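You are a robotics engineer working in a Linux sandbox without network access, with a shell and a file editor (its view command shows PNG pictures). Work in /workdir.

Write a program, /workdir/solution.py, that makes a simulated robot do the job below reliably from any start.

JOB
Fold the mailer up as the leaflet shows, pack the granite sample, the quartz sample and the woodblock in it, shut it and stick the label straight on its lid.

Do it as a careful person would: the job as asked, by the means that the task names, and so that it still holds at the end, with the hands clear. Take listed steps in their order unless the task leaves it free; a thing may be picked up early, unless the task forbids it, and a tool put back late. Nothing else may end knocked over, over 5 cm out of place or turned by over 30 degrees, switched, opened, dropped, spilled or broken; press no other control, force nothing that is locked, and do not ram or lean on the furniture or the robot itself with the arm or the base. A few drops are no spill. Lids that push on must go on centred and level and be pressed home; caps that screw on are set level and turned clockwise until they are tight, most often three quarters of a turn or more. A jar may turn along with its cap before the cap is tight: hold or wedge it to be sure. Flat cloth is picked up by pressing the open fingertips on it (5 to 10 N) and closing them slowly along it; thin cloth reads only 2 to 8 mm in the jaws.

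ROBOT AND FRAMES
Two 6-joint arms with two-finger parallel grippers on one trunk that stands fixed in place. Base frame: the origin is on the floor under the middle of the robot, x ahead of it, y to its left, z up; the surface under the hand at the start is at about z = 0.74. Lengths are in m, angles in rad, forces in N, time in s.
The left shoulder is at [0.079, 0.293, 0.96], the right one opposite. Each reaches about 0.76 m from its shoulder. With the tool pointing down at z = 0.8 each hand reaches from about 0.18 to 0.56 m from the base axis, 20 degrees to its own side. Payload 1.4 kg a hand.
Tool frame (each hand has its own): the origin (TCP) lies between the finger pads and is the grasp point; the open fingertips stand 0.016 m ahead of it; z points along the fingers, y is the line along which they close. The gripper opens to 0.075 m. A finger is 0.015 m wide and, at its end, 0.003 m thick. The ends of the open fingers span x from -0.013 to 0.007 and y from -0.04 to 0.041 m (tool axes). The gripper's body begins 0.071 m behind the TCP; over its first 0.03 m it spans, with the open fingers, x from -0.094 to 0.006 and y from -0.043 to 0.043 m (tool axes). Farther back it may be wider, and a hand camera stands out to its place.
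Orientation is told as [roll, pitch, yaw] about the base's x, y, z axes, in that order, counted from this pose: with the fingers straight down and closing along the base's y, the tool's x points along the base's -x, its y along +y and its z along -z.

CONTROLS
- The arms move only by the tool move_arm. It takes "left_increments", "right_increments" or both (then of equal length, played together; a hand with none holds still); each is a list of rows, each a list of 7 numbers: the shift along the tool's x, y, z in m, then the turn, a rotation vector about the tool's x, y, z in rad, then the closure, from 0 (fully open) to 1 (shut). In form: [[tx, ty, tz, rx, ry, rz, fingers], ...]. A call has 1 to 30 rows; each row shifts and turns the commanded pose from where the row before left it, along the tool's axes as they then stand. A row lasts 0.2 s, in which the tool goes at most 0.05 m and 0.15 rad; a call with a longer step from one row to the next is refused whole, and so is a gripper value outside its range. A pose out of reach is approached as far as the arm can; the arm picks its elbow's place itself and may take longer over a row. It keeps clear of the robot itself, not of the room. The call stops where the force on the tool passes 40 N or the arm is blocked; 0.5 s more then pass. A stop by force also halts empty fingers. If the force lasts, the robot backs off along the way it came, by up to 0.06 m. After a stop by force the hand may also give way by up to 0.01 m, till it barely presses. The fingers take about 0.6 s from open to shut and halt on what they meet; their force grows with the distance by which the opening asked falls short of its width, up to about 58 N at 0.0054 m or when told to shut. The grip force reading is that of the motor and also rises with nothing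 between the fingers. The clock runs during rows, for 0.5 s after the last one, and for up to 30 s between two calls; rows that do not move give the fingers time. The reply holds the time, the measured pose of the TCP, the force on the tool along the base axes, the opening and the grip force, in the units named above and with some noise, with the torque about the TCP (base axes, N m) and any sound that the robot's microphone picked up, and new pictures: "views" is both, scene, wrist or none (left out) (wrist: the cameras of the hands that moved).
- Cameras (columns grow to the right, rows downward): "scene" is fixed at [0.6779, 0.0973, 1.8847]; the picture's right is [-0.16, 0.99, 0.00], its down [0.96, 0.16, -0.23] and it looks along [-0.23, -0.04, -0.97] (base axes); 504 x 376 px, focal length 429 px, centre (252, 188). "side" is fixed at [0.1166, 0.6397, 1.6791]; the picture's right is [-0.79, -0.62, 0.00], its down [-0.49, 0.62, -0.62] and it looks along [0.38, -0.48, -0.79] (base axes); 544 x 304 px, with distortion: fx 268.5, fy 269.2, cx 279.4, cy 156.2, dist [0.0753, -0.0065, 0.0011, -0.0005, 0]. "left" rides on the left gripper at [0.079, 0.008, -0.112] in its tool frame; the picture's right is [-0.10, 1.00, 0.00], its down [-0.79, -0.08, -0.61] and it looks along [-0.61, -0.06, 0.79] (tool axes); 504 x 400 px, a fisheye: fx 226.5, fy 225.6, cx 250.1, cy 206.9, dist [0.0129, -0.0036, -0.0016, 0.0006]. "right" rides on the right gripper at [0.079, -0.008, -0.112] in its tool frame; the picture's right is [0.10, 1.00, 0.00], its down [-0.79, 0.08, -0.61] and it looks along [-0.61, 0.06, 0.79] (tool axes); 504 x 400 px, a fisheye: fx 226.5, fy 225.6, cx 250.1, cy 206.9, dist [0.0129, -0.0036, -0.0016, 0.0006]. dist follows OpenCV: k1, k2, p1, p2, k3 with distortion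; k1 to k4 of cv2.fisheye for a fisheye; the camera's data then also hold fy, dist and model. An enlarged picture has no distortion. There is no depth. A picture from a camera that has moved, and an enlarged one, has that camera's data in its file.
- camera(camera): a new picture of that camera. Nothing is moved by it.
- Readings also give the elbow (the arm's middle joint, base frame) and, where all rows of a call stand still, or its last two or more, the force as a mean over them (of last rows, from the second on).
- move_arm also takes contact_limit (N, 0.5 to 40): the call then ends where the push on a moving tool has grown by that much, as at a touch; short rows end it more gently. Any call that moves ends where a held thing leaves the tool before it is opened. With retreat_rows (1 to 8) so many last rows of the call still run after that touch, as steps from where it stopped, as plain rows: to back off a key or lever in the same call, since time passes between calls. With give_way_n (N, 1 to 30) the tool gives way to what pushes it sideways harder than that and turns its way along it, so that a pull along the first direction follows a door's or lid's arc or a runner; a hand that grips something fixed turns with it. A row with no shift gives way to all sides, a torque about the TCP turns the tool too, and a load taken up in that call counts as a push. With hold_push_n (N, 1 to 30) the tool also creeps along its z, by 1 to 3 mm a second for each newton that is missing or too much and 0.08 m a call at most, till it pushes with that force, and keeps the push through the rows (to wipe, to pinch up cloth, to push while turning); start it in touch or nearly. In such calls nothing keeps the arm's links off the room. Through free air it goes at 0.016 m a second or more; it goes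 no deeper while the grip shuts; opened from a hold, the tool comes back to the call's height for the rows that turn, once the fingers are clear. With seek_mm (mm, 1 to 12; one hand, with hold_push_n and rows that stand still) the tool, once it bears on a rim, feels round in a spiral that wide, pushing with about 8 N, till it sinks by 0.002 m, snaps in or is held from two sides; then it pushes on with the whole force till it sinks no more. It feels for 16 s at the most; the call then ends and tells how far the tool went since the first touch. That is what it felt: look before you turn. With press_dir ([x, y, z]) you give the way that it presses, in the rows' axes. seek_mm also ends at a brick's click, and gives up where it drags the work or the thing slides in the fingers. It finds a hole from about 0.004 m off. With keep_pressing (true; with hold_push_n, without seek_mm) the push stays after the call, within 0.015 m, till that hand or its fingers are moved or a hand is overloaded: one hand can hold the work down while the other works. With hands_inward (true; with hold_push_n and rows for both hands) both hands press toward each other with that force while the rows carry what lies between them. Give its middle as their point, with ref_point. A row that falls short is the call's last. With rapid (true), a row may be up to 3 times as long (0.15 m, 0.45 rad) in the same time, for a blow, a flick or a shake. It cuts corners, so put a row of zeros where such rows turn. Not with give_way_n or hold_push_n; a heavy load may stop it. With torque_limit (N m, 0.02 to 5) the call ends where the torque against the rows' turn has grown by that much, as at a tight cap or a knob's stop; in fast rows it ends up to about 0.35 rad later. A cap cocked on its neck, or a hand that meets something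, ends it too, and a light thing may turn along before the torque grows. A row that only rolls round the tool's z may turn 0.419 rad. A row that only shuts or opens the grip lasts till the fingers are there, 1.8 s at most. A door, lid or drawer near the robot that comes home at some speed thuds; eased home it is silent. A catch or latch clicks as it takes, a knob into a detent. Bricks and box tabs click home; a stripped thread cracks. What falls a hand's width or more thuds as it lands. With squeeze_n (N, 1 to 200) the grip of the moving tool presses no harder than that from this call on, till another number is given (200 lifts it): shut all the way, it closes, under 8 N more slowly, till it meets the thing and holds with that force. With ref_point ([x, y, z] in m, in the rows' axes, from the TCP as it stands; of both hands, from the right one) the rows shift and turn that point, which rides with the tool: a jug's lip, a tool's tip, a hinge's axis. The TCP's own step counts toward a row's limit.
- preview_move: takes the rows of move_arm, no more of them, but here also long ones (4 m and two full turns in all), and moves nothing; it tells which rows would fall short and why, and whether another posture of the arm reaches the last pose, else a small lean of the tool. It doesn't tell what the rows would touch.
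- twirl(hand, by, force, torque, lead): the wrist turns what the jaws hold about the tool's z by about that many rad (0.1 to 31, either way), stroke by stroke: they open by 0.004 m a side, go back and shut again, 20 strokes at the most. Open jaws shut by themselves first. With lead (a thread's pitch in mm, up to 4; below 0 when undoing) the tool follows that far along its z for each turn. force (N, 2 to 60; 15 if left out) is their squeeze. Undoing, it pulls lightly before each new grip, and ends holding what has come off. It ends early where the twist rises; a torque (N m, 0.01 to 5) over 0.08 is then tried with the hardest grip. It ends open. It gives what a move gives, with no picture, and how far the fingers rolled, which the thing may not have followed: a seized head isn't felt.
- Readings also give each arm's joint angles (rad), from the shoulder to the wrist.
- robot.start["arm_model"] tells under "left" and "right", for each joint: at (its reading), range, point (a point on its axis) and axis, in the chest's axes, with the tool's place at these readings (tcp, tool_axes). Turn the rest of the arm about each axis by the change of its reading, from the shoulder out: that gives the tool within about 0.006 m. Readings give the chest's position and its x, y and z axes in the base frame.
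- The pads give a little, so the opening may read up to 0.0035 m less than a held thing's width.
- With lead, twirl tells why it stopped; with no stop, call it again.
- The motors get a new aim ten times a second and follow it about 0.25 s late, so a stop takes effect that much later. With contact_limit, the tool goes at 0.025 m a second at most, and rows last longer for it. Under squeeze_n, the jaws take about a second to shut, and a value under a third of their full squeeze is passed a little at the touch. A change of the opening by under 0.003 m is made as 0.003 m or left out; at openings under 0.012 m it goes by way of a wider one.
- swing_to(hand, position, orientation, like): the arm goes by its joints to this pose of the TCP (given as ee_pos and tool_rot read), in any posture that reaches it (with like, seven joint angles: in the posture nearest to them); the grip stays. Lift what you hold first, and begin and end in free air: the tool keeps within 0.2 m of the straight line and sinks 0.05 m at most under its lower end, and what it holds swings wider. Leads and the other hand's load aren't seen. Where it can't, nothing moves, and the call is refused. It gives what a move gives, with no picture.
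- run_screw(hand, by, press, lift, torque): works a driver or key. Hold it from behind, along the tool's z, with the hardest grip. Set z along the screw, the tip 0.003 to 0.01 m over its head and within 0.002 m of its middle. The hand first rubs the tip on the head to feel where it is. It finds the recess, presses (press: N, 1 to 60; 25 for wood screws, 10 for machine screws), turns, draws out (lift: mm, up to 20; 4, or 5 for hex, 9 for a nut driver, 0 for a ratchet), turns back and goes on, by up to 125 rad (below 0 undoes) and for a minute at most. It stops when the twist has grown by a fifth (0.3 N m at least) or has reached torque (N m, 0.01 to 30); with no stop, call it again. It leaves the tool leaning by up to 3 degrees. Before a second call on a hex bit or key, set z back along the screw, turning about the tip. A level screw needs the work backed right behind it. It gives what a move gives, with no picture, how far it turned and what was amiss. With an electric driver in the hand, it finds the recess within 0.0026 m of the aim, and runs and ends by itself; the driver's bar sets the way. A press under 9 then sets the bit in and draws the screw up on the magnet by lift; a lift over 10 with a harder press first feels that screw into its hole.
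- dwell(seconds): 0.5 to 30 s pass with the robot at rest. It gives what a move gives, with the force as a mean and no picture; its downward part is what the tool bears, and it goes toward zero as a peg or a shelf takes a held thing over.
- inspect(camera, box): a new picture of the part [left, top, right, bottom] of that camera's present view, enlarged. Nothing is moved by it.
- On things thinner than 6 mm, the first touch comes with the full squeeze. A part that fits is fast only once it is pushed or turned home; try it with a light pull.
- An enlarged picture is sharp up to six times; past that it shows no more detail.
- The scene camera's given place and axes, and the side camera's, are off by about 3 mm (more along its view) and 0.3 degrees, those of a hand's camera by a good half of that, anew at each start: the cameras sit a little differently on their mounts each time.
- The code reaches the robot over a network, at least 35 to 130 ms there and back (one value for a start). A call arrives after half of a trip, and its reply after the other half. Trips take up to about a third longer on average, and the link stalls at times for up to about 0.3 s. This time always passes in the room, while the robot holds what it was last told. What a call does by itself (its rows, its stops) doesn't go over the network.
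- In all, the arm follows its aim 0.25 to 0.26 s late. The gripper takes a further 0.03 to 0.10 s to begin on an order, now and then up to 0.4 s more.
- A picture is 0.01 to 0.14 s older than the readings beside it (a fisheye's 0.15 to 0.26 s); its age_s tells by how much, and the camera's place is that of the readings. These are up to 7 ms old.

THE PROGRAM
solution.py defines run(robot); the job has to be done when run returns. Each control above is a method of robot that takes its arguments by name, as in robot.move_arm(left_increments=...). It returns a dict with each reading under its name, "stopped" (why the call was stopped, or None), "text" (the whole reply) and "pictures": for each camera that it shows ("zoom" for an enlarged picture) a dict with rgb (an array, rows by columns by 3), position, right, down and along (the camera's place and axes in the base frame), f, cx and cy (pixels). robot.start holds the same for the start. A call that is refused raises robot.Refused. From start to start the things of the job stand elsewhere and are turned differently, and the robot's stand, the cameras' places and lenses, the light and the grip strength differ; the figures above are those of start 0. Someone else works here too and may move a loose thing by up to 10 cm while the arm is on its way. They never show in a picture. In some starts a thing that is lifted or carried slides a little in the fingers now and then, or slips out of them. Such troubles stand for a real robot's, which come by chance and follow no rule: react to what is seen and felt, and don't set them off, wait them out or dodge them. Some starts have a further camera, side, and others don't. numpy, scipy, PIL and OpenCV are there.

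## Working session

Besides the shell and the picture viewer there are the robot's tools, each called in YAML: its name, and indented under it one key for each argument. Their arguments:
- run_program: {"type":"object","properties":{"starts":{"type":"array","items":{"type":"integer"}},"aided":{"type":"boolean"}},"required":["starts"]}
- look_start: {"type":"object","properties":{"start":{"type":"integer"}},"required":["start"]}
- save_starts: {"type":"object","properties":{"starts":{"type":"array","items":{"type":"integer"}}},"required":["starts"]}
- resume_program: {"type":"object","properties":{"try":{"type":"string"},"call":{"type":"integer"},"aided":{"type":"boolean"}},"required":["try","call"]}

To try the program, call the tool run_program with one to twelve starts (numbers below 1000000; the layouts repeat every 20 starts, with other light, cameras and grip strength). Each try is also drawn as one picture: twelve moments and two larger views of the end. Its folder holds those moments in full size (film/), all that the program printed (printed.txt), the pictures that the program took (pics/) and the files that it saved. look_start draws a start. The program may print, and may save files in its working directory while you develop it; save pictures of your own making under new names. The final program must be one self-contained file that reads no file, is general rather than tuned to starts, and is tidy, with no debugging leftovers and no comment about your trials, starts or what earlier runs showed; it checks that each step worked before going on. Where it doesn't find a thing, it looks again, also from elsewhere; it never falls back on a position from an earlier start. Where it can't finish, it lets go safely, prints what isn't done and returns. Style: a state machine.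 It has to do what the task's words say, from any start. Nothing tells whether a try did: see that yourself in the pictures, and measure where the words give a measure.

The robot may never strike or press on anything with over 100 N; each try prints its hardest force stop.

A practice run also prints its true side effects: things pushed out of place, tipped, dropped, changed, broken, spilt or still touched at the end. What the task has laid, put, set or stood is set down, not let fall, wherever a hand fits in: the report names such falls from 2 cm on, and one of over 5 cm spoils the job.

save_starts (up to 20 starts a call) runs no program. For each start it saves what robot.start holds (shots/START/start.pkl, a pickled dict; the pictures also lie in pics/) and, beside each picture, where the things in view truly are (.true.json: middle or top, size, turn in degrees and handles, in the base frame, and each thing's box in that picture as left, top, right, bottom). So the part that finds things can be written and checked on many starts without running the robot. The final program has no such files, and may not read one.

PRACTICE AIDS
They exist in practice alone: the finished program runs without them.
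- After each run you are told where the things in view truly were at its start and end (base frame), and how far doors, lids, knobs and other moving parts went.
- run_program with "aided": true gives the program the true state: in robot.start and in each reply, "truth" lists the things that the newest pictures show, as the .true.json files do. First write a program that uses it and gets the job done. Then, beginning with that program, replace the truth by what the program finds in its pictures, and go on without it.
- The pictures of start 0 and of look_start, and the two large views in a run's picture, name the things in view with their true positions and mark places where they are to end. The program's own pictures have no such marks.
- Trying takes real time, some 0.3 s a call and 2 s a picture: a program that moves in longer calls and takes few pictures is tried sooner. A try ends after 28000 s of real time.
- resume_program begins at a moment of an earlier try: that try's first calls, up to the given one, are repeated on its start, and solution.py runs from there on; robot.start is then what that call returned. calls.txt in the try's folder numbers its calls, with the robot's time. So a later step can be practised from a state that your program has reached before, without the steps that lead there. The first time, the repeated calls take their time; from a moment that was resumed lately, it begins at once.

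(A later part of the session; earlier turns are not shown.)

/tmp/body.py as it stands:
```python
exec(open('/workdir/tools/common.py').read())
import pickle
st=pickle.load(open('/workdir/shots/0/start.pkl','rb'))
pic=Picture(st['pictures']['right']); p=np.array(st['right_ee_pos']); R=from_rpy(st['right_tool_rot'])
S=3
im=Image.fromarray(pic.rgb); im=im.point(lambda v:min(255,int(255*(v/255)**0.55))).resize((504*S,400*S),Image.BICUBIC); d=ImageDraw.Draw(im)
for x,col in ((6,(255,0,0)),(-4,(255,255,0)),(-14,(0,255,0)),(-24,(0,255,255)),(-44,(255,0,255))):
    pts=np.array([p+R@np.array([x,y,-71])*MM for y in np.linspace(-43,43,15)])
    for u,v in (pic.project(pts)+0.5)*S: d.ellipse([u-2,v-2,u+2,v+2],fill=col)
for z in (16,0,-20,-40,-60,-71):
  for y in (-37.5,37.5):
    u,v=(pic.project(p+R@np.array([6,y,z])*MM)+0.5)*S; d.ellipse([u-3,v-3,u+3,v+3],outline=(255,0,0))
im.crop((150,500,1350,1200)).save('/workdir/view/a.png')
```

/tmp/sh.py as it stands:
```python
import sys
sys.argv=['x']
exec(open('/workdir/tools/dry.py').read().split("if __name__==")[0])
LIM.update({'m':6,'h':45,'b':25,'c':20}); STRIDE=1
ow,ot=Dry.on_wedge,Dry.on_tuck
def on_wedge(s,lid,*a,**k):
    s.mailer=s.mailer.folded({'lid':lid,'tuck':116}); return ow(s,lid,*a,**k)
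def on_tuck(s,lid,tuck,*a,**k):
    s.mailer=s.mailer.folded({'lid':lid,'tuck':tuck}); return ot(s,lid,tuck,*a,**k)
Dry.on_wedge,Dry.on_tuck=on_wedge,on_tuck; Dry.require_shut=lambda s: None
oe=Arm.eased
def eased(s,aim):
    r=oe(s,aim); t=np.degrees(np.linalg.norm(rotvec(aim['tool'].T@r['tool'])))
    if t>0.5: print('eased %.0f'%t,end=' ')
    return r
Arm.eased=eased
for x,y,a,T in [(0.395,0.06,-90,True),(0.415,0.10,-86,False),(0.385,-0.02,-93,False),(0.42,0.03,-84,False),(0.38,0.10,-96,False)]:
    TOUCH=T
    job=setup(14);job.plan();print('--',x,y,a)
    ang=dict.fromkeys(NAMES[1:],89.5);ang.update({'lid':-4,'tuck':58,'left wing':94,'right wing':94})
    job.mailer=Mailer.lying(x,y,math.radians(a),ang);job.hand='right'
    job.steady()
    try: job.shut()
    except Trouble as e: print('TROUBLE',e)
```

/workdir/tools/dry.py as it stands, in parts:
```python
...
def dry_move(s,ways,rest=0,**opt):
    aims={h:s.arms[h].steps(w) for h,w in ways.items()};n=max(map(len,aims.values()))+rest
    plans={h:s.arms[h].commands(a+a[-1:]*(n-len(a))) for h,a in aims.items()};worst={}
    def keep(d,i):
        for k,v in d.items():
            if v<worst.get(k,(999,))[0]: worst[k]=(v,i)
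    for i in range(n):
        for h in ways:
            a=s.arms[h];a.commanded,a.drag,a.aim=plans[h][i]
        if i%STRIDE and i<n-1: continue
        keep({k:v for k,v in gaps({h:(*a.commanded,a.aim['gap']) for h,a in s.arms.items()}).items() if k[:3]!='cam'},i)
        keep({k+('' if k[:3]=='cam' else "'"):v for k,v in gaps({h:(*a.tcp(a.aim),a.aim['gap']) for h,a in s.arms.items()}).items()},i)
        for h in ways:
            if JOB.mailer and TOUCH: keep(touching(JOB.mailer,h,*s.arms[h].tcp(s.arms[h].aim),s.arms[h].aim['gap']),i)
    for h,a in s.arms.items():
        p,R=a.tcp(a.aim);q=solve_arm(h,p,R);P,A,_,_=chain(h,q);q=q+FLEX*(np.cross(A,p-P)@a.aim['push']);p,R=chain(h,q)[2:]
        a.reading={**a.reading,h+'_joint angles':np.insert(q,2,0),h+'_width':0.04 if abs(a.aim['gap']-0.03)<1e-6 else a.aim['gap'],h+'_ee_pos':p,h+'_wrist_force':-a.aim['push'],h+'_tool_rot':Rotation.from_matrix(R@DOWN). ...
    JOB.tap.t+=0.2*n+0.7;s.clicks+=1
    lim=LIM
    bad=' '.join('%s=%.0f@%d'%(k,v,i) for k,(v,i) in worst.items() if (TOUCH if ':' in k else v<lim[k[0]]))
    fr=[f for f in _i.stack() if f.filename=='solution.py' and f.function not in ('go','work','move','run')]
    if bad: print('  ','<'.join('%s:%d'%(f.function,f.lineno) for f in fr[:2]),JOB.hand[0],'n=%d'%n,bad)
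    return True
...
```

```bash
cd /workdir; cat src/k_label.py src/i_pack.py
```

```text
LABEL_BERTH = 22
PINCHED = 14


def pincers(heading, pitch, spin):
    """The tool pointing so many degrees below level, jaws one above the other, and turned by `spin` in their plane."""
    return tool(heading, 90 - pitch) @ rot(EZ, -math.pi / 2) @ rot(EY, math.radians(spin))


class Labelling(Closing):
    """The states that take the label and stick it on."""

    def label_grip(self, label):
        """The pitch at the feeder, the spin and the pitch over the lid that leave the arm most room."""
        arm, ahead = self.arms["right"], ahead_of(label)
        edge = np.r_[label[:2], LABEL_LEVEL] - 0.04 * ahead
        boxes = [Box((0.6, 0, 0), (1, 2, 0.2), TABLE - 0.2), feeder_boxes(label + 0.012 * ahead)[0]]

        def room(places, heading, spin):
            return max((min(0.02, *(arm.leeway(dict(at=at, tool=pincers(heading, pitch, spin), pad=1, gap=0.02), boxes)
                                    for at in places)) - 2e-4 * pitch, pitch) for pitch in range(25, 61, 5))

        options = []
        for spin in range(-30, 31, 10):
            taking = room([edge + 0.014 * (ahead - EZ), edge - 0.012 * (ahead + EZ), edge + 0.05 * EZ], math.degrees(label[2]), spin)
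            laying = room([self.mailer.at(LABEL_BERTH, v, z) for v, z in ((-10, 115), (-25, 68), (-55, 72))],
                          math.degrees(self.mailer.yaw) + 90, spin)
            options.append((min(taking[0], laying[0]) + 0.3 * (taking[0] + laying[0]) - 1e-4 * abs(spin), taking[1], spin, laying[1]))
        return max(options)[1:]

    def take_label(self):
        self.hand = "right"
        self.take_stock()
        arm, label = self.arms["right"], fit_label(self.look_over(np.r_[self.label[:2], LABEL_LEVEL], 0.11)[1], self.label)[0]
        pitch, self.spin, self.pitch = self.label_grip(label)
        ahead = ahead_of(label)
        edge = np.r_[label[:2], LABEL_LEVEL] - 0.04 * ahead
        below = PINCHED * math.tan(math.radians(pitch)) + 2
        pose = pincers(math.degrees(label[2]), pitch, self.spin)

        def place(depth, height):
            return edge + (depth * ahead + height * EZ) * MM

        gap = min((below + 12) / cos_sin(pitch)[0], 70)
        self.rig.go({"right": [dict(at=place(-30, 50), tool=pose, gap=gap * MM, pad=1)]}, rest=2)
        seen, clearness = fit_label(self.rig.look("right"), label)
        self.note("label seen %s %.2f" % ((seen - label) * (1000, 1000, 57.3), clearness), ("label",))
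        if clearness < 0.3 or np.linalg.norm(seen[:2] - label[:2]) > 0.015:
            raise Trouble("the label is no longer where it was")
        self.rig.go({"right": [dict(at=place(-12, 30)), dict(at=place(-12, -below), pace=0.012)]}, rest=2)
        self.note("before %s %s %s" % (pitch, self.spin, self.pitch), ("right", "label"))
        edge -= arm.tip - arm.aim["at"]
        self.rig.go({"right": [dict(at=place(PINCHED, -below), pace=0.005)]}, rest=2)
        self.note("under", ("right", "label"))
        self.rig.go({"right": [dict(at=place(PINCHED - 1, 0), gap=0.0, rows=8)]}, rest=3, squeeze_n=200)
        self.note("pinched", ("right", "label"))
        self.rig.go({"right": [dict(at=place(PINCHED + 2, 20), pace=0.005)]}, rest=1)
        self.note("peeling", ("right", "label"))
        self.rig.go({"right": [dict(at=place(PINCHED + 14, 50), pace=0.006), dict(at=place(PINCHED + 14, 85), pace=0.01)]}, rest=2)
        self.note("peeled %.2f" % (arm.width * 1000), ("right", "label"))
        self.label = label
        return "lay_label"

    def sight_label(self, v, z):
        """The label as the scene camera finds it on or over the lid: u, v and turn in the mailer's frame, and how clearly."""
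        expected = self.mailer.at(LABEL_BERTH, v, z)
        heading = self.mailer.yaw + math.pi / 2
        seen, clearness = fit_label(self.rig.overview(expected, 0.13), np.r_[expected[:2], heading], expected[2])
        place = *((seen - self.mailer.p)[:2] @ self.mailer.R[:2, :2] / MM), math.degrees(seen[2] - heading)
        self.note("label sighted %s %.2f" % (np.array(place), clearness), ("scene",))
        return (*place, clearness)

    def label_left_behind(self):
        """How clearly a label shows on the feeder."""
        return fit_label(self.rig.overview(np.r_[self.label[:2], LABEL_LEVEL], 0.11), self.label)[1]

    def lay_label(self):
        self.hand = "right"
        free, pose = 80 - PINCHED, pincers(0, self.pitch, self.spin)

        def tips(angle, above=0.0):
            c, s = cos_sin(angle)
            return np.array([LABEL_BERTH, 42 - free * c, 66 + free * s + above])

        self.work([dict(at=tips(self.pitch, 50), tool=pose, pace=15), dict(at=tips(self.pitch, 15), pace=10)], rest=2)
        self.observe("right")
        carried, behind = self.sight_label(*(tips(self.pitch, 15)[1:] + (42, 81)) / 2)[3], self.label_left_behind()
        self.note("left behind %.2f" % behind)
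        if carried < 0.3 and behind > 0.65:
            raise Trouble("the label has stayed on the feeder")
        miss = self.place_of("right") - self.aim_of("right")
        self.work([dict(at=tips(self.pitch, 0) - miss, pace=4), dict(at=tips(self.pitch - 12) - miss, pace=4)], rest=2)
        self.note("touched", ("right", "side"))
        self.work([dict(at=tips(a) - miss) for a in sweep(self.pitch - 12, 5, 3)], rest=2)
        self.note("laid", ("right", "side", "scene"))
        self.work(helper=[dict(at=(-40, 25, 130), tool=(-78, 31, -18), gap=0, pad=0)])
        self.press_on("left", (LABEL_BERTH, 24, 68), 6, (-78, 31, -18))
        self.note("held", ("right", "left", "side"))
        self.work([dict(gap=8, rows=3)], rest=1)
        self.note("opened", ("right", "side"))
        self.work([dict(at=tips(5) - miss + (0, -30, 0), pace=4)], rest=1)
        self.note("withdrawn", ("right", "side"))
        self.work([dict(at=(90, -60, 130))], self.lift_off("left", 100), rest=1)
        return "rub"

    def rub(self):
        """The label is rubbed down in three strokes, from the end that already sticks."""
        self.hand, pose = "right", (20, 38, 0)
        self.work([dict(at=(70, -10, 120), tool=pose, gap=0, pad=0)], [dict(at=(-72, 0, 100), tool=(-30, 30, -25))])
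        self.press_on("left", (-72, 0, 67), 16, (-30, 30, -25))
        for u in LABEL_BERTH + np.array([0, 19, -17]):
            self.press_on("right", (u, 42, 69), 3, pose)
            u, v, z = self.aim_of("right")
            self.work([dict(push=(0, -1.5, -3)), dict(at=(u, v - 97, z - 1), pace=7)], [dict(push=(0, 2.5, -16))], rest=1)
            self.note("rubbed")
            self.work(self.lift_off("right", 88), [dict(push=(0, 0, -16))])
        self.park(*SIDE)
        return "check"

    def check(self):
        self.observe()
        u, v, turn, clearness = self.sight_label(0, 66)
        self.note("end", ("side", "scene"))
        if clearness < 0.5 or abs(turn) > 8 or math.hypot(u - LABEL_BERTH, v) > 18:
            raise Trouble("the label does not sit straight in its place")


class Packing(Folding):
    """The states that put the samples into the tray."""

    def pick(self, hand, block):
        """Takes a block up from the table. Returns the hand's tilt and how high above the table its tips were."""
        arm, boxes = self.arms[hand], self.in_the_way(block, self.mailer)
        self.hover(hand, block, 0.045, tool(*self.grasp_for(block, boxes)[1:]), OPEN)
        block = self.sight_block(hand, block)
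        _, heading, tilt = self.grasp_for(block, boxes)
        miss = arm.tip - arm.aim["at"]
        self.rig.go({hand: [dict(at=np.r_[block[:2], TABLE + 0.04] - miss, tool=tool(heading, tilt)),
                            dict(at=np.r_[block[:2], TABLE + 0.008] - miss, pace=0.008), dict(rows=1),
                            dict(gap=0.03, rows=4)]}, rest=2, squeeze_n=200)
        self.note("gripped")
        if not 0.035 < arm.width < 0.044:
            raise Trouble("the sample is not in the jaws")
        return tilt, (arm.tip[2] - TABLE) / MM

    def stow(self, berth, tilt, height):
        """Sets the held block down on the tray's floor."""
        arm, lean = self.arms[self.hand], -7 * np.sign(berth)
        weight = (0, 0, 1.0)
        self.rig.go({self.hand: [dict(at=np.r_[arm.tip[:2], TABLE + 0.1], pace=0.02, push=EZ)]}, carrying=True)
        self.work([dict(at=(215, -20, 100), tool=(0, tilt, 0), push=weight, pace=22),
                   dict(at=(berth, -8, 100), tool=(0, tilt, lean), pace=22)], rest=2, carrying=True)
        self.observe(self.hand)
        self.work([dict(at=(berth, 2, 45), pace=15)], rest=2, carrying=True)
        spot = np.array([berth, 2, CARD + height]) - (self.place_of(self.hand) - self.aim_of(self.hand)) * (1, 1, 0)
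        self.work([dict(at=spot, pace=6), dict(push=(0, 0, -2), rows=2)], rest=1, carrying=True)
        self.note("set down")
        if arm.width < 0.012:
            raise Trouble("the sample has slipped out of the jaws")
        self.work([dict(gap=47, push=(0, 0, 0), rows=2), dict(rows=2), dict(at=(*spot[:2], 30), pace=10), dict(at=(berth, -10, 110)), dict(at=(190, -40, 130))])
        self.note("stowed")

    def put_back(self, source):
        """Sets a block that is still in the jaws down where it was taken."""
        arm = self.arms[self.hand]
        if arm.width > 0.012 and arm.aim["gap"] < arm.width - 0.003:
            self.rig.move({self.hand: [dict(at=np.r_[arm.tip[:2], TABLE + 0.11], pace=0.015, push=EZ),
                                       dict(at=np.r_[source["at"][:2], TABLE + 0.11], tool=source["tool"], pace=0.02),
                                       dict(at=source["at"] + 0.02 * EZ), dict(source, pace=0.004)]}, rest=2, carrying=True)

    def look_in_tray(self):
        """Counts the samples in the tray, and keeps the berths that are most free for those that are still outside."""
        self.hand = "right"
        self.work([dict(at=(150, -50, 130), tool=(85, 12, 0), gap=0, pad=0), dict(at=(-35, -15, 115))], rest=2)
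        view, (u, v) = self.rig.look(self.hand), np.meshgrid(np.arange(-92, 93), np.arange(-52, 53))
        self.work([dict(at=(150, -50, 130))])
        tops = self.mailer.p + np.stack([u * MM, v * MM, np.full(u.shape, CARD * MM + BLOCK[2])], -1) @ self.mailer.R.T
        covered = view.read(view.tone, view.project(tops)) < 0.96
        self.note("covered %.2f" % (covered.sum() / 2880))
        if covered.sum() * MM ** 2 < (len(BERTHS) - len(self.blocks) - 0.65) * BLOCK[0] * BLOCK[1]:
            raise Trouble("a sample is neither on the table nor in the tray")
        self.berths = sorted(sorted(BERTHS, key=lambda berth: covered[np.abs(u - berth) < 26].sum())[:len(self.blocks)])

    def pack(self):
        """Packs one sample, the one that is easiest to take."""
        if self.berths:
            self.take_stock()
        if len(self.blocks) < len(self.berths) or not self.blocks:
            self.look_in_tray()
        if not self.blocks:
            return "wings"
        merits = [self.grasp_for(block, self.in_the_way(block, self.mailer))[0] for block in self.blocks]
        block = self.blocks[np.argmax(merits)]
        self.hand = self.hand_for(block)
        if max(merits) < 0.003:
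            _, block, goal = max(map(self.better_place, self.blocks), key=merit_of)
            if goal is None:
                raise Trouble("there is no room to take a sample")
            self.drag(block, goal)
            return "pack"
        berth = self.berths[0 if self.hand == "left" else -1]
        grasp, source = self.pick(self.hand, block), self.arms[self.hand].aim
        try:
            self.stow(berth * -SIDE[self.hand], *grasp)
        except Trouble:
            self.put_back(source)
            raise
        self.berths.remove(berth)
        self.blocks = self.others(block)
        return "pack"
```

```bash
cd /workdir; sed -i "s/h+'_wrist_force':-a.aim\['push'\],/h+'_wrist_force':-a.aim['push'],h+'_finger_force':3 if abs(a.aim['gap']-0.038)<1e-6 else 0.1,/" tools/dry.py; (timeout 250 python3 tools/dry.py 3 > /tmp/o1.txt 2>&1 &) ; timeout 200 python3 /tmp/sh.py | cut -c1-120; sleep 20; cat /tmp/o1.txt | cut -c1-150; cp -r src old/src_ctx21a
```

```text
-- 0.395 0.06 -90
   steady:1944 r n=11 l:fron=-2@8
   steady:1946 r n=3 l:fron=-2@0
   shut:2267 r n=12 l:fron=-2@0
   bend_tuck_in:2177<take_wedge:2190 r n=20 r:tuck=-1@17
   bend_tuck_in:2183<take_wedge:2190 r n=4 r:tuck=-0@2
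   take_wedge:2192<shut:2274 r n=8 r:tuck=-3@3 r:lid=-3@5
   draw_lid_down:2200<shut:2275 r n=4 r:lid=-3@2 r:tuck=-4@1
   draw_lid_down:2200<shut:2275 r n=4 r:lid=-3@2 r:tuck=-3@0
   draw_lid_down:2200<shut:2275 r n=4 r:lid=-3@2 r:tuck=-3@0
   draw_lid_down:2200<shut:2275 r n=4 r:lid=-3@2 r:tuck=-3@0
   draw_lid_down:2200<shut:2275 r n=4 r:lid=-3@2 r:tuck=-3@0
   draw_lid_down:2200<shut:2275 r n=4 r:lid=-3@2 r:tuck=-3@0
   draw_lid_down:2200<shut:2275 r n=4 r:lid=-3@2 r:tuck=-3@0
   let_tuck_go:2216<shut:2276 r n=13 r:lid=-4@11 r:tuck=-3@0 r:fron=3@1
   press_lid_home:2231<shut:2277 r n=8 r:lid=-7@3
   press_lid_home:2235<shut:2277 r n=14 r:lid=-7@0
-- 0.415 0.1 -86
-- 0.385 -0.02 -93
-- 0.42 0.03 -84
-- 0.38 0.1 -96
-- 3
TROUBLE shut the lid has sprung open
 966
```

run_program:
  starts: [180,182,183,185,187,189,191,192,194,195,197,198]
  aided: false

```text
start 180: the program ran to its end; ended at 862 s after 367 calls; force stops 0; side effects: none; picture: runs/067_start180/film.png
truly, at the start (base frame, m): mailer middle [0.404, 0.047, 0.741], turned -116.0 degrees; granite sample middle [0.302, 0.351, 0.749], turned 43.0 degrees; mailer inside top [0.407, 0.045, 0.743], turned -116.0 degrees; quartz sample middle [0.417, 0.337, 0.749], turned 120.0 degrees; woodblock middle [0.51, -0.247, 0.749], turned -13.0 degrees; label middle [0.694, -0.269, 0.815], turned -117.0 degrees; mailer left front ear middle [0.379, 0.199, 0.741], turned to -0.0 degrees (shut 90.0, open 0.0); mailer left outer wall middle [0.463, 0.168, 0.741], turned to -0.0 degrees (shut 90.0, open 0.0); mailer left wall top middle [0.478, 0.199, 0.741], turned to 0.0 degrees (shut 90.0, open 0.0); mailer left inner wall middle [0.493, 0.23, 0.741], turned to 0.0 degrees (shut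 90.0, open 0.0); mailer front wall middle [0.323, 0.086, 0.741], turned to 0.0 degrees (shut 90.0, open 0.0); mailer left back ear middle [0.539, 0.121, 0.741], turned to 0.0 degrees (shut 90.0, open 0.0); mailer back wall middle [0.485, 0.007, 0.741], turned to -0.0 degrees (shut 90.0, open 0.0); mailer right front ear middle [0.268, -0.027, 0.741], turned to -0.0 degrees (shut 90.0, open 0.0); mailer left lid wing middle [0.616, 0.071, 0.741], turned to 0.0 degrees (shut 90.0, open 0.0); mailer right outer wall middle [0.344, -0.075, 0.741], turned to -0.0 degrees (shut 90.0, open 0.0)
truly, at the end (base frame, m): mailer middle [0.389, 0.047, 0.741], turned -90.0 degrees; granite sample middle [0.395, 0.046, 0.752], turned 90.0 degrees; mailer inside top [0.393, 0.047, 0.743], turned -90.0 degrees; quartz sample middle [0.394, 0.099, 0.752], turned 92.0 degrees; woodblock middle [0.395, -0.006, 0.752], turned -94.0 degrees; label middle [0.394, 0.026, 0.804], turned -91.0 degrees; mailer left front ear middle [0.357, 0.148, 0.772], turned to 89.5 degrees (shut 90.0, open 0.0); mailer left wall top middle [0.39, 0.148, 0.805], turned to 84.6 degrees (shut 90.0, open 0.0); mailer left outer wall middle [0.39, 0.151, 0.773], turned to 89.6 degrees (shut 90.0, open 0.0); mailer left inner wall middle [0.39, 0.144, 0.774], turned to 94.7 degrees (shut 90.0, open 0.0); mailer left lid wing middle [0.391, 0.137, 0.779], turned to 95.1 degrees (shut 90.0, open 0.0); mailer left back ear middle [0.422, 0.147, 0.771], turned to 89.5 degrees (shut 90.0, open 0.0)
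truly, parts that move: mailer left front ear turns from 90 (shut) to 0 (open) degrees: -0 at the start, -7.4 to 157 on the way, 89.5 at the end; mailer left outer wall turns from 90 (shut) to 0 (open) degrees: -0 at the start, -0 to 90.4 on the way, 89.6 at the end; mailer left wall top turns from 90 (shut) to 0 (open) degrees: 0 at the start, 0 to 99.5 on the way, 84.6 at the end; mailer left inner wall turns from 90 (shut) to 0 (open) degrees: 0 at the start, -1.6 to 109.5 on the way, 94.7 at the end; mailer front wall turns from 90 (shut) to 0 (open) degrees: 0 at the start, 0 to 143.3 on the way, 89.4 at the end; mailer left back ear turns from 90 (shut) to 0 (open) degrees: 0 at the start, 0 to 161.3 on the way, 89.5 at the end; mailer back wall turns from 90 (shut) to 0 (open) degrees: -0 at the start, -0 to 91.2 on the way, 91 at the end; mailer right front ear turns from 90 (shut) to 0 (open) degrees: -0 at the start, -19.6 to 154.5 on the way, 89.5 at the end

start 182: the program ran to its end; ended at 889 s after 376 calls; force stops 0; side effects: none; picture: runs/067_start182/film.png
truly, at the start (base frame, m): mailer middle [0.415, 0.061, 0.741], turned -70.0 degrees; granite sample middle [0.54, 0.474, 0.749], turned 45.0 degrees; mailer inside top [0.418, 0.063, 0.743], turned -70.0 degrees; quartz sample middle [0.612, 0.324, 0.749], turned 15.0 degrees; woodblock middle [0.342, -0.261, 0.749], turned -23.0 degrees; label middle [0.596, -0.253, 0.815], turned -88.0 degrees; mailer left inner wall middle [0.345, 0.253, 0.741], turned to 0.0 degrees (shut 90.0, open 0.0); mailer left wall top middle [0.357, 0.221, 0.741], turned to 0.0 degrees (shut 90.0, open 0.0); mailer left outer wall middle [0.369, 0.188, 0.741], turned to -0.0 degrees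 (shut 90.0, open 0.0); mailer left back ear middle [0.456, 0.21, 0.741], turned to 0.0 degrees (shut 90.0, open 0.0); mailer left front ear middle [0.288, 0.15, 0.741], turned to -0.0 degrees (shut 90.0, open 0.0); mailer left lid wing middle [0.545, 0.231, 0.741], turned to 0.0 degrees (shut 90.0, open 0.0); mailer right front ear middle [0.373, -0.088, 0.741], turned to -0.0 degrees (shut 90.0, open 0.0); mailer front wall middle [0.33, 0.031, 0.741], turned to 0.0 degrees (shut 90.0, open 0.0); mailer back wall middle [0.5, 0.092, 0.741], turned to -0.0 degrees (shut 90.0, open 0.0); mailer lid middle [0.583, 0.122, 0.741], turned to -0.0 degrees (shut 90.0, open 0.0)
truly, at the end (base frame, m): mailer middle [0.388, 0.049, 0.741], turned -92.0 degrees; granite sample middle [0.394, 0.102, 0.752], turned 91.0 degrees; mailer inside top [0.392, 0.049, 0.743], turned -92.0 degrees; quartz sample middle [0.393, 0.048, 0.752], turned 88.0 degrees; woodblock middle [0.392, -0.006, 0.752], turned -95.0 degrees; label middle [0.392, 0.023, 0.804], turned -92.0 degrees; mailer left front ear middle [0.359, 0.151, 0.772], turned to 89.5 degrees (shut 90.0, open 0.0); mailer left wall top middle [0.392, 0.15, 0.805], turned to 81.5 degrees (shut 90.0, open 0.0); mailer left outer wall middle [0.392, 0.153, 0.773], turned to 89.6 degrees (shut 90.0, open 0.0); mailer left inner wall middle [0.392, 0.146, 0.775], turned to 97.8 degrees (shut 90.0, open 0.0); mailer left lid wing middle [0.392, 0.14, 0.779], turned to 94.1 degrees (shut 90.0, open 0.0); mailer left back ear middle [0.424, 0.148, 0.771], turned to 89.5 degrees (shut 90.0, open 0.0)
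truly, parts that move: mailer left inner wall turns from 90 (shut) to 0 (open) degrees: 0 at the start, -1.6 to 110.3 on the way, 97.8 at the end; mailer left wall top turns from 90 (shut) to 0 (open) degrees: 0 at the start, 0 to 99.2 on the way, 81.5 at the end; mailer left outer wall turns from 90 (shut) to 0 (open) degrees: -0 at the start, -0 to 90.4 on the way, 89.6 at the end; mailer left back ear turns from 90 (shut) to 0 (open) degrees: 0 at the start, 0 to 162.1 on the way, 89.5 at the end; mailer left front ear turns from 90 (shut) to 0 (open) degrees: -0 at the start, -23 to 159 on the way, 89.5 at the end; mailer left lid wing turns from 90 (shut) to 0 (open) degrees: 0 at the start, 0 to 158.4 on the way, 94.1 at the end; mailer right front ear turns from 90 (shut) to 0 (open) degrees: -0 at the start, -23.2 to 154.5 on the way, 89.5 at the end; mailer front wall turns from 90 (shut) to 0 (open) degrees: 0 at the start, 0 to 144.7 on the way, 89.2 at the end
pack: the sample no longer lies where it was

start 183: the program ran to its end; ended at 866 s after 357 calls; force stops 0; side effects: none; picture: runs/067_start183/film.png
truly, at the start (base frame, m): mailer middle [0.454, -0.037, 0.741], turned -106.0 degrees; granite sample middle [0.538, 0.384, 0.749], turned -96.0 degrees; mailer inside top [0.458, -0.038, 0.743], turned -106.0 degrees; quartz sample middle [0.627, 0.218, 0.749], turned 64.0 degrees; woodblock middle [0.433, -0.449, 0.749], turned -84.0 degrees; label middle [0.567, -0.387, 0.815], turned -88.0 degrees; mailer right front ear middle [0.334, -0.133, 0.741], turned to -0.0 degrees (shut 90.0, open 0.0); mailer right wall top middle [0.407, -0.2, 0.741], turned to 0.0 degrees (shut 90.0, open 0.0); mailer right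 inner wall middle [0.398, -0.233, 0.741], turned to 0.0 degrees (shut 90.0, open 0.0); mailer right outer wall middle [0.417, -0.167, 0.741], turned to -0.0 degrees (shut 90.0, open 0.0); mailer right back ear middle [0.505, -0.183, 0.741], turned to 0.0 degrees (shut 90.0, open 0.0); mailer front wall middle [0.368, -0.012, 0.741], turned to 0.0 degrees (shut 90.0, open 0.0); mailer back wall middle [0.541, -0.062, 0.741], turned to -0.0 degrees (shut 90.0, open 0.0); mailer right lid wing middle [0.595, -0.198, 0.741], turned to 0.0 degrees (shut 90.0, open 0.0); mailer lid middle [0.627, -0.087, 0.741], turned to -0.0 degrees (shut 90.0, open 0.0); mailer left front ear middle [0.404, 0.109, 0.741], turned to -0.0 degrees (shut 90.0, open 0.0)
truly, at the end (base frame, m): mailer middle [0.376, 0.048, 0.741], turned -94.0 degrees; granite sample middle [0.377, 0.047, 0.752], turned -94.0 degrees; mailer inside top [0.38, 0.048, 0.743], turned -94.0 degrees; quartz sample middle [0.385, 0.1, 0.752], turned 89.0 degrees; woodblock middle [0.377, -0.005, 0.752], turned -97.0 degrees; label middle [0.377, 0.022, 0.804], turned -93.0 degrees; mailer left wall top middle [0.382, 0.148, 0.805], turned to 82.0 degrees (shut 90.0, open 0.0); mailer left outer wall middle [0.383, 0.152, 0.773], turned to 89.6 degrees (shut 90.0, open 0.0); mailer left inner wall middle [0.382, 0.145, 0.774], turned to 97.3 degrees (shut 90.0, open 0.0); mailer left lid wing middle [0.382, 0.138, 0.779], turned to 95.3 degrees (shut 90.0, open 0.0); mailer left back ear middle [0.414, 0.146, 0.771], turned to 89.5 degrees (shut 90.0, open 0.0); label feeder middle [0.61, -0.385, 0.777], turned -88.0 degrees
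truly, parts that move: mailer right front ear turns from 90 (shut) to 0 (open) degrees: -0 at the start, -24.3 to 152.5 on the way, 89.5 at the end; mailer right wall top turns from 90 (shut) to 0 (open) degrees: 0 at the start, 0 to 99.8 on the way, 83 at the end; mailer right inner wall turns from 90 (shut) to 0 (open) degrees: 0 at the start, -1.6 to 110.5 on the way, 96.3 at the end; mailer right outer wall turns from 90 (shut) to 0 (open) degrees: -0 at the start, -0 to 90.4 on the way, 89.6 at the end; mailer right back ear turns from 90 (shut) to 0 (open) degrees: 0 at the start, 0 to 160.4 on the way, 89.5 at the end; mailer front wall turns from 90 (shut) to 0 (open) degrees: 0 at the start, 0 to 145.1 on the way, 89.2 at the end; mailer back wall turns from 90 (shut) to 0 (open) degrees: -0 at the start, -0 to 91.4 on the way, 91.2 at the end; mailer right lid wing turns from 90 (shut) to 0 (open) degrees: 0 at the start, -0.1 to 160.3 on the way, 95.2 at the end

start 185: the program ran to its end; ended at 983 s after 434 calls; force stops 0; side effects: none; picture: runs/067_start185/film.png
truly, at the start (base frame, m): mailer middle [0.36, 0.131, 0.741], turned -118.0 degrees; granite sample middle [0.37, 0.403, 0.749], turned 160.0 degrees; mailer inside top [0.364, 0.129, 0.743], turned -118.0 degrees; quartz sample middle [0.504, 0.367, 0.749], turned -61.0 degrees; woodblock middle [0.355, -0.211, 0.749], turned 49.0 degrees; label middle [0.621, -0.227, 0.815], turned -105.0 degrees; mailer right inner wall middle [0.265, -0.05, 0.741], turned to 0.0 degrees (shut 90.0, open 0.0); mailer right wall top middle [0.281, -0.019, 0.741], turned to 0.0 degrees (shut 90.0, open 0.0); mailer right outer wall middle [0.297, 0.012, 0.741], turned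 to 0.0 degrees (shut 90.0, open 0.0); mailer right front ear middle [0.223, 0.061, 0.741], turned to -0.0 degrees (shut 90.0, open 0.0); mailer right back ear middle [0.381, -0.022, 0.741], turned to 0.0 degrees (shut 90.0, open 0.0); mailer right lid wing middle [0.466, -0.055, 0.741], turned to 0.0 degrees (shut 90.0, open 0.0); mailer front wall middle [0.28, 0.173, 0.741], turned to -0.0 degrees (shut 90.0, open 0.0); mailer back wall middle [0.44, 0.089, 0.741], turned to -0.0 degrees (shut 90.0, open 0.0); mailer lid middle [0.519, 0.048, 0.741], turned to -0.0 degrees (shut 90.0, open 0.0); mailer left front ear middle [0.34, 0.284, 0.741], turned to -0.0 degrees (shut 90.0, open 0.0)
truly, at the end (base frame, m): mailer middle [0.388, 0.059, 0.741], turned -91.0 degrees; granite sample middle [0.392, 0.057, 0.752], turned 90.0 degrees; mailer inside top [0.392, 0.058, 0.743], turned -91.0 degrees; quartz sample middle [0.395, 0.11, 0.752], turned -88.0 degrees; woodblock middle [0.394, 0.005, 0.752], turned 88.0 degrees; label middle [0.391, 0.033, 0.804], turned -90.0 degrees; mailer left front ear middle [0.356, 0.159, 0.772], turned to 89.5 degrees (shut 90.0, open 0.0); mailer left wall top middle [0.389, 0.159, 0.805], turned to 82.8 degrees (shut 90.0, open 0.0); mailer left outer wall middle [0.389, 0.162, 0.773], turned to 89.6 degrees (shut 90.0, open 0.0); mailer left inner wall middle [0.389, 0.155, 0.774], turned to 96.5 degrees (shut 90.0, open 0.0); mailer left lid wing middle [0.39, 0.149, 0.779], turned to 92.6 degrees (shut 90.0, open 0.0); mailer left back ear middle [0.421, 0.158, 0.771], turned to 89.5 degrees (shut 90.0, open 0.0)
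truly, parts that move: mailer right inner wall turns from 90 (shut) to 0 (open) degrees: 0 at the start, 0 to 103.3 on the way, 92.4 at the end; mailer right wall top turns from 90 (shut) to 0 (open) degrees: 0 at the start, 0 to 94.6 on the way, 86.9 at the end; mailer right outer wall turns from 90 (shut) to 0 (open) degrees: 0 at the start, -2.6 to 89.8 on the way, 89.6 at the end; mailer right front ear turns from 90 (shut) to 0 (open) degrees: -0 at the start, -26 to 156.9 on the way, 89.5 at the end; mailer right back ear turns from 90 (shut) to 0 (open) degrees: 0 at the start, 0 to 165.3 on the way, 89.5 at the end; mailer right lid wing turns from 90 (shut) to 0 (open) degrees: 0 at the start, 0 to 157.4 on the way, 93.5 at the end; mailer front wall turns from 90 (shut) to 0 (open) degrees: -0 at the start, -0 to 145.7 on the way, 89.2 at the end; mailer back wall turns from 90 (shut) to 0 (open) degrees: -0 at the start, -0 to 91.2 on the way, 91.2 at the end
pack: a move was stopped on its way
pack: the sample no longer lies where it was
pack: a move was stopped on its way

start 187: the program ran to its end; ended at 935 s after 410 calls; force stops 0; side effects: none; picture: runs/067_start187/film.png
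truly, at the start (base frame, m): mailer middle [0.469, 0.162, 0.741], turned -138.0 degrees; granite sample middle [0.524, 0.361, 0.749], turned 75.0 degrees; mailer inside top [0.471, 0.159, 0.743], turned -138.0 degrees; quartz sample middle [0.349, 0.425, 0.749], turned -122.0 degrees; woodblock middle [0.387, -0.16, 0.749], turned 75.0 degrees; label middle [0.479, -0.271, 0.815], turned -88.0 degrees; mailer right inner wall middle [0.318, 0.024, 0.741], turned to 0.0 degrees (shut 90.0, open 0.0); mailer right wall top middle [0.343, 0.047, 0.741], turned to 0.0 degrees (shut 90.0, open 0.0); mailer front wall middle [0.408, 0.229, 0.741], turned to 0.0 degrees (shut 90.0, open 0.0); mailer right outer wall middle [0.369, 0.071, 0.741], turned to -0.0 degrees (shut 90.0, open 0.0); mailer right front ear middle [0.315, 0.143, 0.741], turned to -0.0 degrees (shut 90.0, open 0.0); mailer right back ear middle [0.436, 0.011, 0.741], turned to 0.0 degrees (shut 90.0, open 0.0); mailer left front ear middle [0.502, 0.313, 0.741], turned to -0.0 degrees (shut 90.0, open 0.0); mailer right lid wing middle [0.505, -0.049, 0.741], turned to 0.0 degrees (shut 90.0, open 0.0); mailer left outer wall middle [0.568, 0.253, 0.741], turned to -0.0 degrees (shut 90.0, open 0.0); mailer left wall top middle [0.594, 0.277, 0.741], turned to 0.0 degrees (shut 90.0, open 0.0)
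truly, at the end (base frame, m): mailer middle [0.39, 0.057, 0.741], turned -90.0 degrees; granite sample middle [0.389, 0.11, 0.752], turned 93.0 degrees; mailer inside top [0.394, 0.057, 0.743], turned -90.0 degrees; quartz sample middle [0.389, 0.061, 0.752], turned -91.0 degrees; woodblock middle [0.393, 0.007, 0.752], turned 86.0 degrees; label middle [0.389, 0.032, 0.804], turned -91.0 degrees; mailer left front ear middle [0.357, 0.158, 0.772], turned to 89.5 degrees (shut 90.0, open 0.0); mailer left wall top middle [0.39, 0.158, 0.805], turned to 82.2 degrees (shut 90.0, open 0.0); mailer left outer wall middle [0.39, 0.161, 0.773], turned to 89.6 degrees (shut 90.0, open 0.0); mailer left inner wall middle [0.39, 0.154, 0.774], turned to 97.1 degrees (shut 90.0, open 0.0); mailer left lid wing middle [0.39, 0.147, 0.779], turned to 95.3 degrees (shut 90.0, open 0.0); label feeder middle [0.522, -0.269, 0.777], turned -88.0 degrees; mailer left back ear middle [0.422, 0.157, 0.771], turned to 89.5 degrees (shut 90.0, open 0.0)
truly, parts that move: mailer right inner wall turns from 90 (shut) to 0 (open) degrees: 0 at the start, -1.6 to 104.1 on the way, 100.1 at the end; mailer right wall top turns from 90 (shut) to 0 (open) degrees: 0 at the start, 0 to 79.8 on the way, 79.1 at the end; mailer front wall turns from 90 (shut) to 0 (open) degrees: 0 at the start, -0.1 to 142 on the way, 89.4 at the end; mailer right outer wall turns from 90 (shut) to 0 (open) degrees: -0 at the start, -3.8 to 90.3 on the way, 89.7 at the end; mailer right front ear turns from 90 (shut) to 0 (open) degrees: -0 at the start, -16.7 to 154.3 on the way, 89.5 at the end; mailer right back ear turns from 90 (shut) to 0 (open) degrees: 0 at the start, 0 to 161 on the way, 89.5 at the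 end; mailer left front ear turns from 90 (shut) to 0 (open) degrees: -0 at the start, -14.7 to 156.9 on the way, 89.5 at the end; mailer right lid wing turns from 90 (shut) to 0 (open) degrees: 0 at the start, 0 to 156.3 on the way, 92.8 at the end

start 189: the program ran to its end; ended at 938 s after 416 calls; force stops 0; side effects: none; picture: runs/067_start189/film.png
truly, at the start (base frame, m): mailer middle [0.451, 0.098, 0.741], turned -47.0 degrees; granite sample middle [0.338, 0.438, 0.749], turned -150.0 degrees; mailer inside top [0.454, 0.101, 0.743], turned -47.0 degrees; quartz sample middle [0.46, 0.427, 0.749], turned 153.0 degrees; woodblock middle [0.455, -0.282, 0.749], turned 39.0 degrees; label middle [0.532, -0.187, 0.815], turned -95.0 degrees; mailer left inner wall middle [0.313, 0.248, 0.741], turned to 0.0 degrees (shut 90.0, open 0.0); mailer left wall top middle [0.336, 0.223, 0.741], turned to 0.0 degrees (shut 90.0, open 0.0); mailer left outer wall middle [0.36, 0.197, 0.741], turned to -0.0 degrees (shut 90.0, open 0.0); mailer left back ear middle [0.431, 0.251, 0.741], turned to 0.0 degrees (shut 90.0, open 0.0); mailer left front ear middle [0.3, 0.13, 0.741], turned to -0.0 degrees (shut 90.0, open 0.0); mailer left lid wing middle [0.505, 0.305, 0.741], turned to 0.0 degrees (shut 90.0, open 0.0); mailer back wall middle [0.518, 0.159, 0.741], turned to -0.0 degrees (shut 90.0, open 0.0); mailer front wall middle [0.385, 0.037, 0.741], turned to 0.0 degrees (shut 90.0, open 0.0); mailer lid middle [0.583, 0.22, 0.741], turned to -0.0 degrees (shut 90.0, open 0.0); mailer tuck flap middle [0.646, 0.278, 0.741], turned to -0.0 degrees (shut 90.0, open 0.0)
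truly, at the end (base frame, m): mailer middle [0.393, 0.055, 0.741], turned -88.0 degrees; granite sample middle [0.402, 0.055, 0.752], turned -91.0 degrees; mailer inside top [0.397, 0.055, 0.743], turned -88.0 degrees; quartz sample middle [0.395, 0.107, 0.752], turned 95.0 degrees; woodblock middle [0.399, 0.003, 0.752], turned 88.0 degrees; label middle [0.399, 0.029, 0.804], turned -88.0 degrees; mailer left wall top middle [0.39, 0.155, 0.805], turned to 81.5 degrees (shut 90.0, open 0.0); mailer left front ear middle [0.357, 0.154, 0.772], turned to 89.5 degrees (shut 90.0, open 0.0); mailer left outer wall middle [0.39, 0.158, 0.773], turned to 89.6 degrees (shut 90.0, open 0.0); mailer left inner wall middle [0.39, 0.151, 0.775], turned to 97.7 degrees (shut 90.0, open 0.0); mailer left lid wing middle [0.391, 0.145, 0.779], turned to 92.8 degrees (shut 90.0, open 0.0); mailer left back ear middle [0.422, 0.156, 0.771], turned to 89.5 degrees (shut 90.0, open 0.0)
truly, parts that move: mailer left inner wall turns from 90 (shut) to 0 (open) degrees: 0 at the start, -1.6 to 110.5 on the way, 97.7 at the end; mailer left wall top turns from 90 (shut) to 0 (open) degrees: 0 at the start, 0 to 99.5 on the way, 81.5 at the end; mailer left outer wall turns from 90 (shut) to 0 (open) degrees: -0 at the start, -0.1 to 91.2 on the way, 89.6 at the end; mailer left back ear turns from 90 (shut) to 0 (open) degrees: 0 at the start, 0 to 161.8 on the way, 89.5 at the end; mailer left front ear turns from 90 (shut) to 0 (open) degrees: -0 at the start, -23.4 to 158.7 on the way, 89.5 at the end; mailer left lid wing turns from 90 (shut) to 0 (open) degrees: 0 at the start, 0 to 156.2 on the way, 92.8 at the end; mailer back wall turns from 90 (shut) to 0 (open) degrees: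 -0 at the start, -0 to 91.3 on the way, 91.2 at the end; mailer front wall turns from 90 (shut) to 0 (open) degrees: 0 at the start, 0 to 144.8 on the way, 89.2 at the end
pack: the sample no longer lies where it was
pack: a move was stopped on its way

start 191: the program ran to its end; ended at 960 s after 425 calls; force stops 1, the hardest at 40 N; side effects: none; picture: runs/067_start191/film.png
truly, at the start (base frame, m): mailer middle [0.448, 0.02, 0.741], turned -151.0 degrees; granite sample middle [0.585, 0.385, 0.749], turned 67.0 degrees; mailer inside top [0.45, 0.016, 0.743], turned -151.0 degrees; quartz sample middle [0.432, 0.405, 0.749], turned -141.0 degrees; woodblock middle [0.369, -0.315, 0.749], turned 72.0 degrees; label middle [0.478, -0.414, 0.815], turned -81.0 degrees; mailer right front ear middle [0.294, 0.037, 0.741], turned to -0.0 degrees (shut 90.0, open 0.0); mailer front wall middle [0.405, 0.099, 0.741], turned to 0.0 degrees (shut 90.0, open 0.0); mailer right inner wall middle [0.269, -0.079, 0.741], turned to 0.0 degrees (shut 90.0, open 0.0); mailer right wall top middle [0.299, -0.062, 0.741], turned to -0.0 degrees (shut 90.0, open 0.0); mailer right outer wall middle [0.33, -0.045, 0.741], turned to -0.0 degrees (shut 90.0, open 0.0); mailer right back ear middle [0.38, -0.119, 0.741], turned to 0.0 degrees (shut 90.0, open 0.0); mailer left front ear middle [0.516, 0.159, 0.741], turned to -0.0 degrees (shut 90.0, open 0.0); mailer right lid wing middle [0.434, -0.194, 0.741], turned to 0.0 degrees (shut 90.0, open 0.0); mailer left outer wall middle [0.566, 0.085, 0.741], turned to -0.0 degrees (shut 90.0, open 0.0); mailer back wall middle [0.492, -0.06, 0.741], turned to -0.0 degrees (shut 90.0, open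 0.0)
truly, at the end (base frame, m): mailer middle [0.384, 0.053, 0.741], turned -92.0 degrees; granite sample middle [0.388, 0.104, 0.752], turned 91.0 degrees; mailer inside top [0.388, 0.053, 0.743], turned -92.0 degrees; quartz sample middle [0.39, 0.051, 0.752], turned -92.0 degrees; woodblock middle [0.39, 0.001, 0.752], turned 85.0 degrees; label middle [0.383, 0.023, 0.804], turned -93.0 degrees; label feeder middle [0.52, -0.408, 0.777], turned -81.0 degrees; mailer left front ear middle [0.355, 0.155, 0.772], turned to 89.5 degrees (shut 90.0, open 0.0); mailer left wall top middle [0.388, 0.153, 0.805], turned to 83.4 degrees (shut 90.0, open 0.0); mailer left outer wall middle [0.388, 0.157, 0.773], turned to 89.6 degrees (shut 90.0, open 0.0); mailer left inner wall middle [0.388, 0.15, 0.774], turned to 95.9 degrees (shut 90.0, open 0.0); mailer left lid wing middle [0.388, 0.143, 0.779], turned to 94.5 degrees (shut 90.0, open 0.0); mailer left back ear middle [0.42, 0.152, 0.771], turned to 89.5 degrees (shut 90.0, open 0.0)
truly, parts that move: mailer right front ear turns from 90 (shut) to 0 (open) degrees: -0 at the start, -18.8 to 154.1 on the way, 89.5 at the end; mailer front wall turns from 90 (shut) to 0 (open) degrees: 0 at the start, 0 to 143 on the way, 89.2 at the end; mailer right inner wall turns from 90 (shut) to 0 (open) degrees: 0 at the start, -0.5 to 107.3 on the way, 97.4 at the end; mailer right wall top turns from 90 (shut) to 0 (open) degrees: -0 at the start, -0 to 99.7 on the way, 82.1 at the end; mailer right outer wall turns from 90 (shut) to 0 (open) degrees: -0 at the start, -3.2 to 90.4 on the way, 89.6 at the end; mailer right back ear turns from 90 (shut) to 0 (open) degrees: 0 at the start, 0 to 161.1 on the way, 89.5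 at the end; mailer left front ear turns from 90 (shut) to 0 (open) degrees: -0 at the start, -6.8 to 158.8 on the way, 89.5 at the end; mailer right lid wing turns from 90 (shut) to 0 (open) degrees: 0 at the start, -0.5 to 162.2 on the way, 95.6 at the end

start 192: the program ran to its end; ended at 909 s after 377 calls; force stops 0; side effects: none; picture: runs/067_start192/film.png
truly, at the start (base frame, m): mailer middle [0.426, 0.05, 0.741], turned -74.0 degrees; granite sample middle [0.359, 0.374, 0.749], turned 96.0 degrees; mailer inside top [0.43, 0.051, 0.743], turned -74.0 degrees; quartz sample middle [0.451, 0.307, 0.749], turned 0.0 degrees; woodblock middle [0.331, -0.282, 0.749], turned -76.0 degrees; label middle [0.525, -0.244, 0.815], turned -72.0 degrees; mailer left outer wall middle [0.389, 0.18, 0.741], turned to -0.0 degrees (shut 90.0, open 0.0); mailer left wall top middle [0.379, 0.214, 0.741], turned to 0.0 degrees (shut 90.0, open 0.0); mailer left inner wall middle [0.37, 0.247, 0.741], turned to 0.0 degrees (shut 90.0, open 0.0); mailer left front ear middle [0.306, 0.147, 0.741], turned to -0.0 degrees (shut 90.0, open 0.0); mailer right front ear middle [0.375, -0.095, 0.741], turned to -0.0 degrees (shut 90.0, open 0.0); mailer left back ear middle [0.477, 0.196, 0.741], turned to 0.0 degrees (shut 90.0, open 0.0); mailer right outer wall middle [0.463, -0.08, 0.741], turned to -0.0 degrees (shut 90.0, open 0.0); mailer front wall middle [0.339, 0.026, 0.741], turned to 0.0 degrees (shut 90.0, open 0.0); mailer right wall top middle [0.472, -0.113, 0.741], turned to 0.0 degrees (shut 90.0, open 0.0); mailer right inner wall middle [0.482, -0.146, 0.741], turned to 0.0 degrees (shut 90.0, open 0.0)
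truly, at the end (base frame, m): mailer middle [0.394, 0.066, 0.741], turned -88.0 degrees; granite sample middle [0.396, 0.117, 0.752], turned 95.0 degrees; mailer inside top [0.398, 0.066, 0.743], turned -88.0 degrees; quartz sample middle [0.4, 0.067, 0.752], turned 89.0 degrees; woodblock middle [0.397, 0.016, 0.752], turned -93.0 degrees; label middle [0.394, 0.044, 0.804], turned -89.0 degrees; mailer left front ear middle [0.358, 0.165, 0.772], turned to 89.5 degrees (shut 90.0, open 0.0); mailer left wall top middle [0.391, 0.166, 0.805], turned to 82.2 degrees (shut 90.0, open 0.0); mailer left outer wall middle [0.391, 0.17, 0.773], turned to 89.6 degrees (shut 90.0, open 0.0); mailer left inner wall middle [0.391, 0.163, 0.774], turned to 97.0 degrees (shut 90.0, open 0.0); mailer left lid wing middle [0.392, 0.157, 0.779], turned to 93.1 degrees (shut 90.0, open 0.0); mailer left back ear middle [0.423, 0.167, 0.771], turned to 89.5 degrees (shut 90.0, open 0.0); mailer front wall middle [0.335, 0.065, 0.773], turned to 89.3 degrees (shut 90.0, open 0.0); mailer tuck flap middle [0.338, 0.065, 0.772], turned to 88.4 degrees (shut 90.0, open 0.0)
truly, parts that move: mailer left outer wall turns from 90 (shut) to 0 (open) degrees: -0 at the start, -0 to 91 on the way, 89.6 at the end; mailer left wall top turns from 90 (shut) to 0 (open) degrees: 0 at the start, 0 to 99.3 on the way, 82.2 at the end; mailer left inner wall turns from 90 (shut) to 0 (open) degrees: 0 at the start, -1.6 to 107.3 on the way, 97 at the end; mailer left front ear turns from 90 (shut) to 0 (open) degrees: -0 at the start, -17.3 to 158.7 on the way, 89.5 at the end; mailer right front ear turns from 90 (shut) to 0 (open) degrees: -0 at the start, -17.7 to 156 on the way, 89.5 at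 the end; mailer left back ear turns from 90 (shut) to 0 (open) degrees: 0 at the start, 0 to 159.5 on the way, 89.5 at the end; mailer right outer wall turns from 90 (shut) to 0 (open) degrees: -0 at the start, -3.1 to 90.8 on the way, 89.6 at the end; mailer front wall turns from 90 (shut) to 0 (open) degrees: 0 at the start, 0 to 142.6 on the way, 89.3 at the end

start 194: the program ran to its end; ended at 981 s after 439 calls; force stops 0; side effects: none; picture: runs/067_start194/film.png
truly, at the start (base frame, m): mailer middle [0.472, 0.073, 0.741], turned 57.0 degrees; granite sample middle [0.476, 0.323, 0.749], turned 91.0 degrees; mailer inside top [0.468, 0.075, 0.743], turned 57.0 degrees; quartz sample middle [0.625, 0.345, 0.749], turned -149.0 degrees; woodblock middle [0.474, -0.37, 0.749], turned 66.0 degrees; label middle [0.612, -0.31, 0.815], turned -70.0 degrees; mailer left inner wall middle [0.361, -0.099, 0.741], turned to 0.0 degrees (shut 90.0, open 0.0); mailer left wall top middle [0.379, -0.07, 0.741], turned to 0.0 degrees (shut 90.0, open 0.0); mailer left outer wall middle [0.398, -0.041, 0.741], turned to -0.0 degrees (shut 90.0, open 0.0); mailer left back ear middle [0.328, 0.015, 0.741], turned to 0.0 degrees (shut 90.0, open 0.0); mailer left front ear middle [0.478, -0.082, 0.741], turned to -0.0 degrees (shut 90.0, open 0.0); mailer left lid wing middle [0.258, 0.074, 0.741], turned to 0.0 degrees (shut 90.0, open 0.0); mailer back wall middle [0.395, 0.122, 0.741], turned to -0.0 degrees (shut 90.0, open 0.0); mailer front wall middle [0.547, 0.024, 0.741], turned to 0.0 degrees (shut 90.0, open 0.0); mailer lid middle [0.321, 0.17, 0.741], turned to -0.0 degrees (shut 90.0, open 0.0); mailer right lid wing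 middle [0.383, 0.267, 0.741], turned to 0.0 degrees (shut 90.0, open 0.0)
truly, at the end (base frame, m): mailer middle [0.401, 0.053, 0.741], turned -87.0 degrees; granite sample middle [0.399, 0.107, 0.752], turned 96.0 degrees; mailer inside top [0.405, 0.053, 0.743], turned -87.0 degrees; quartz sample middle [0.404, 0.052, 0.752], turned -86.0 degrees; woodblock middle [0.412, 0.0, 0.752], turned 92.0 degrees; label middle [0.402, 0.028, 0.804], turned -87.0 degrees; mailer left wall top middle [0.396, 0.153, 0.805], turned to 83.8 degrees (shut 90.0, open 0.0); mailer left front ear middle [0.363, 0.151, 0.772], turned to 89.5 degrees (shut 90.0, open 0.0); mailer left outer wall middle [0.396, 0.156, 0.773], turned to 89.6 degrees (shut 90.0, open 0.0); mailer left inner wall middle [0.396, 0.149, 0.774], turned to 95.5 degrees (shut 90.0, open 0.0); mailer left lid wing middle [0.398, 0.143, 0.779], turned to 93.6 degrees (shut 90.0, open 0.0); mailer left back ear middle [0.428, 0.154, 0.771], turned to 89.5 degrees (shut 90.0, open 0.0)
truly, parts that move: mailer left inner wall turns from 90 (shut) to 0 (open) degrees: 0 at the start, 0 to 105.5 on the way, 95.5 at the end; mailer left wall top turns from 90 (shut) to 0 (open) degrees: 0 at the start, 0 to 99.4 on the way, 83.8 at the end; mailer left outer wall turns from 90 (shut) to 0 (open) degrees: -0 at the start, -0.1 to 90.4 on the way, 89.6 at the end; mailer left back ear turns from 90 (shut) to 0 (open) degrees: 0 at the start, 0 to 162.3 on the way, 89.5 at the end; mailer left front ear turns from 90 (shut) to 0 (open) degrees: -0 at the start, -19.5 to 157.7 on the way, 89.5 at the end; mailer left lid wing turns from 90 (shut) to 0 (open) degrees: 0 at the start, -0.7 to 157.7 on the way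, 93.6 at the end; mailer back wall turns from 90 (shut) to 0 (open) degrees: -0 at the start, -0.1 to 91.2 on the way, 91 at the end; mailer front wall turns from 90 (shut) to 0 (open) degrees: 0 at the start, 0 to 143.3 on the way, 89.4 at the end

start 195: the program ran to its end; ended at 960 s after 441 calls; force stops 1, the hardest at 40 N; side effects: none; picture: runs/067_start195/film.png
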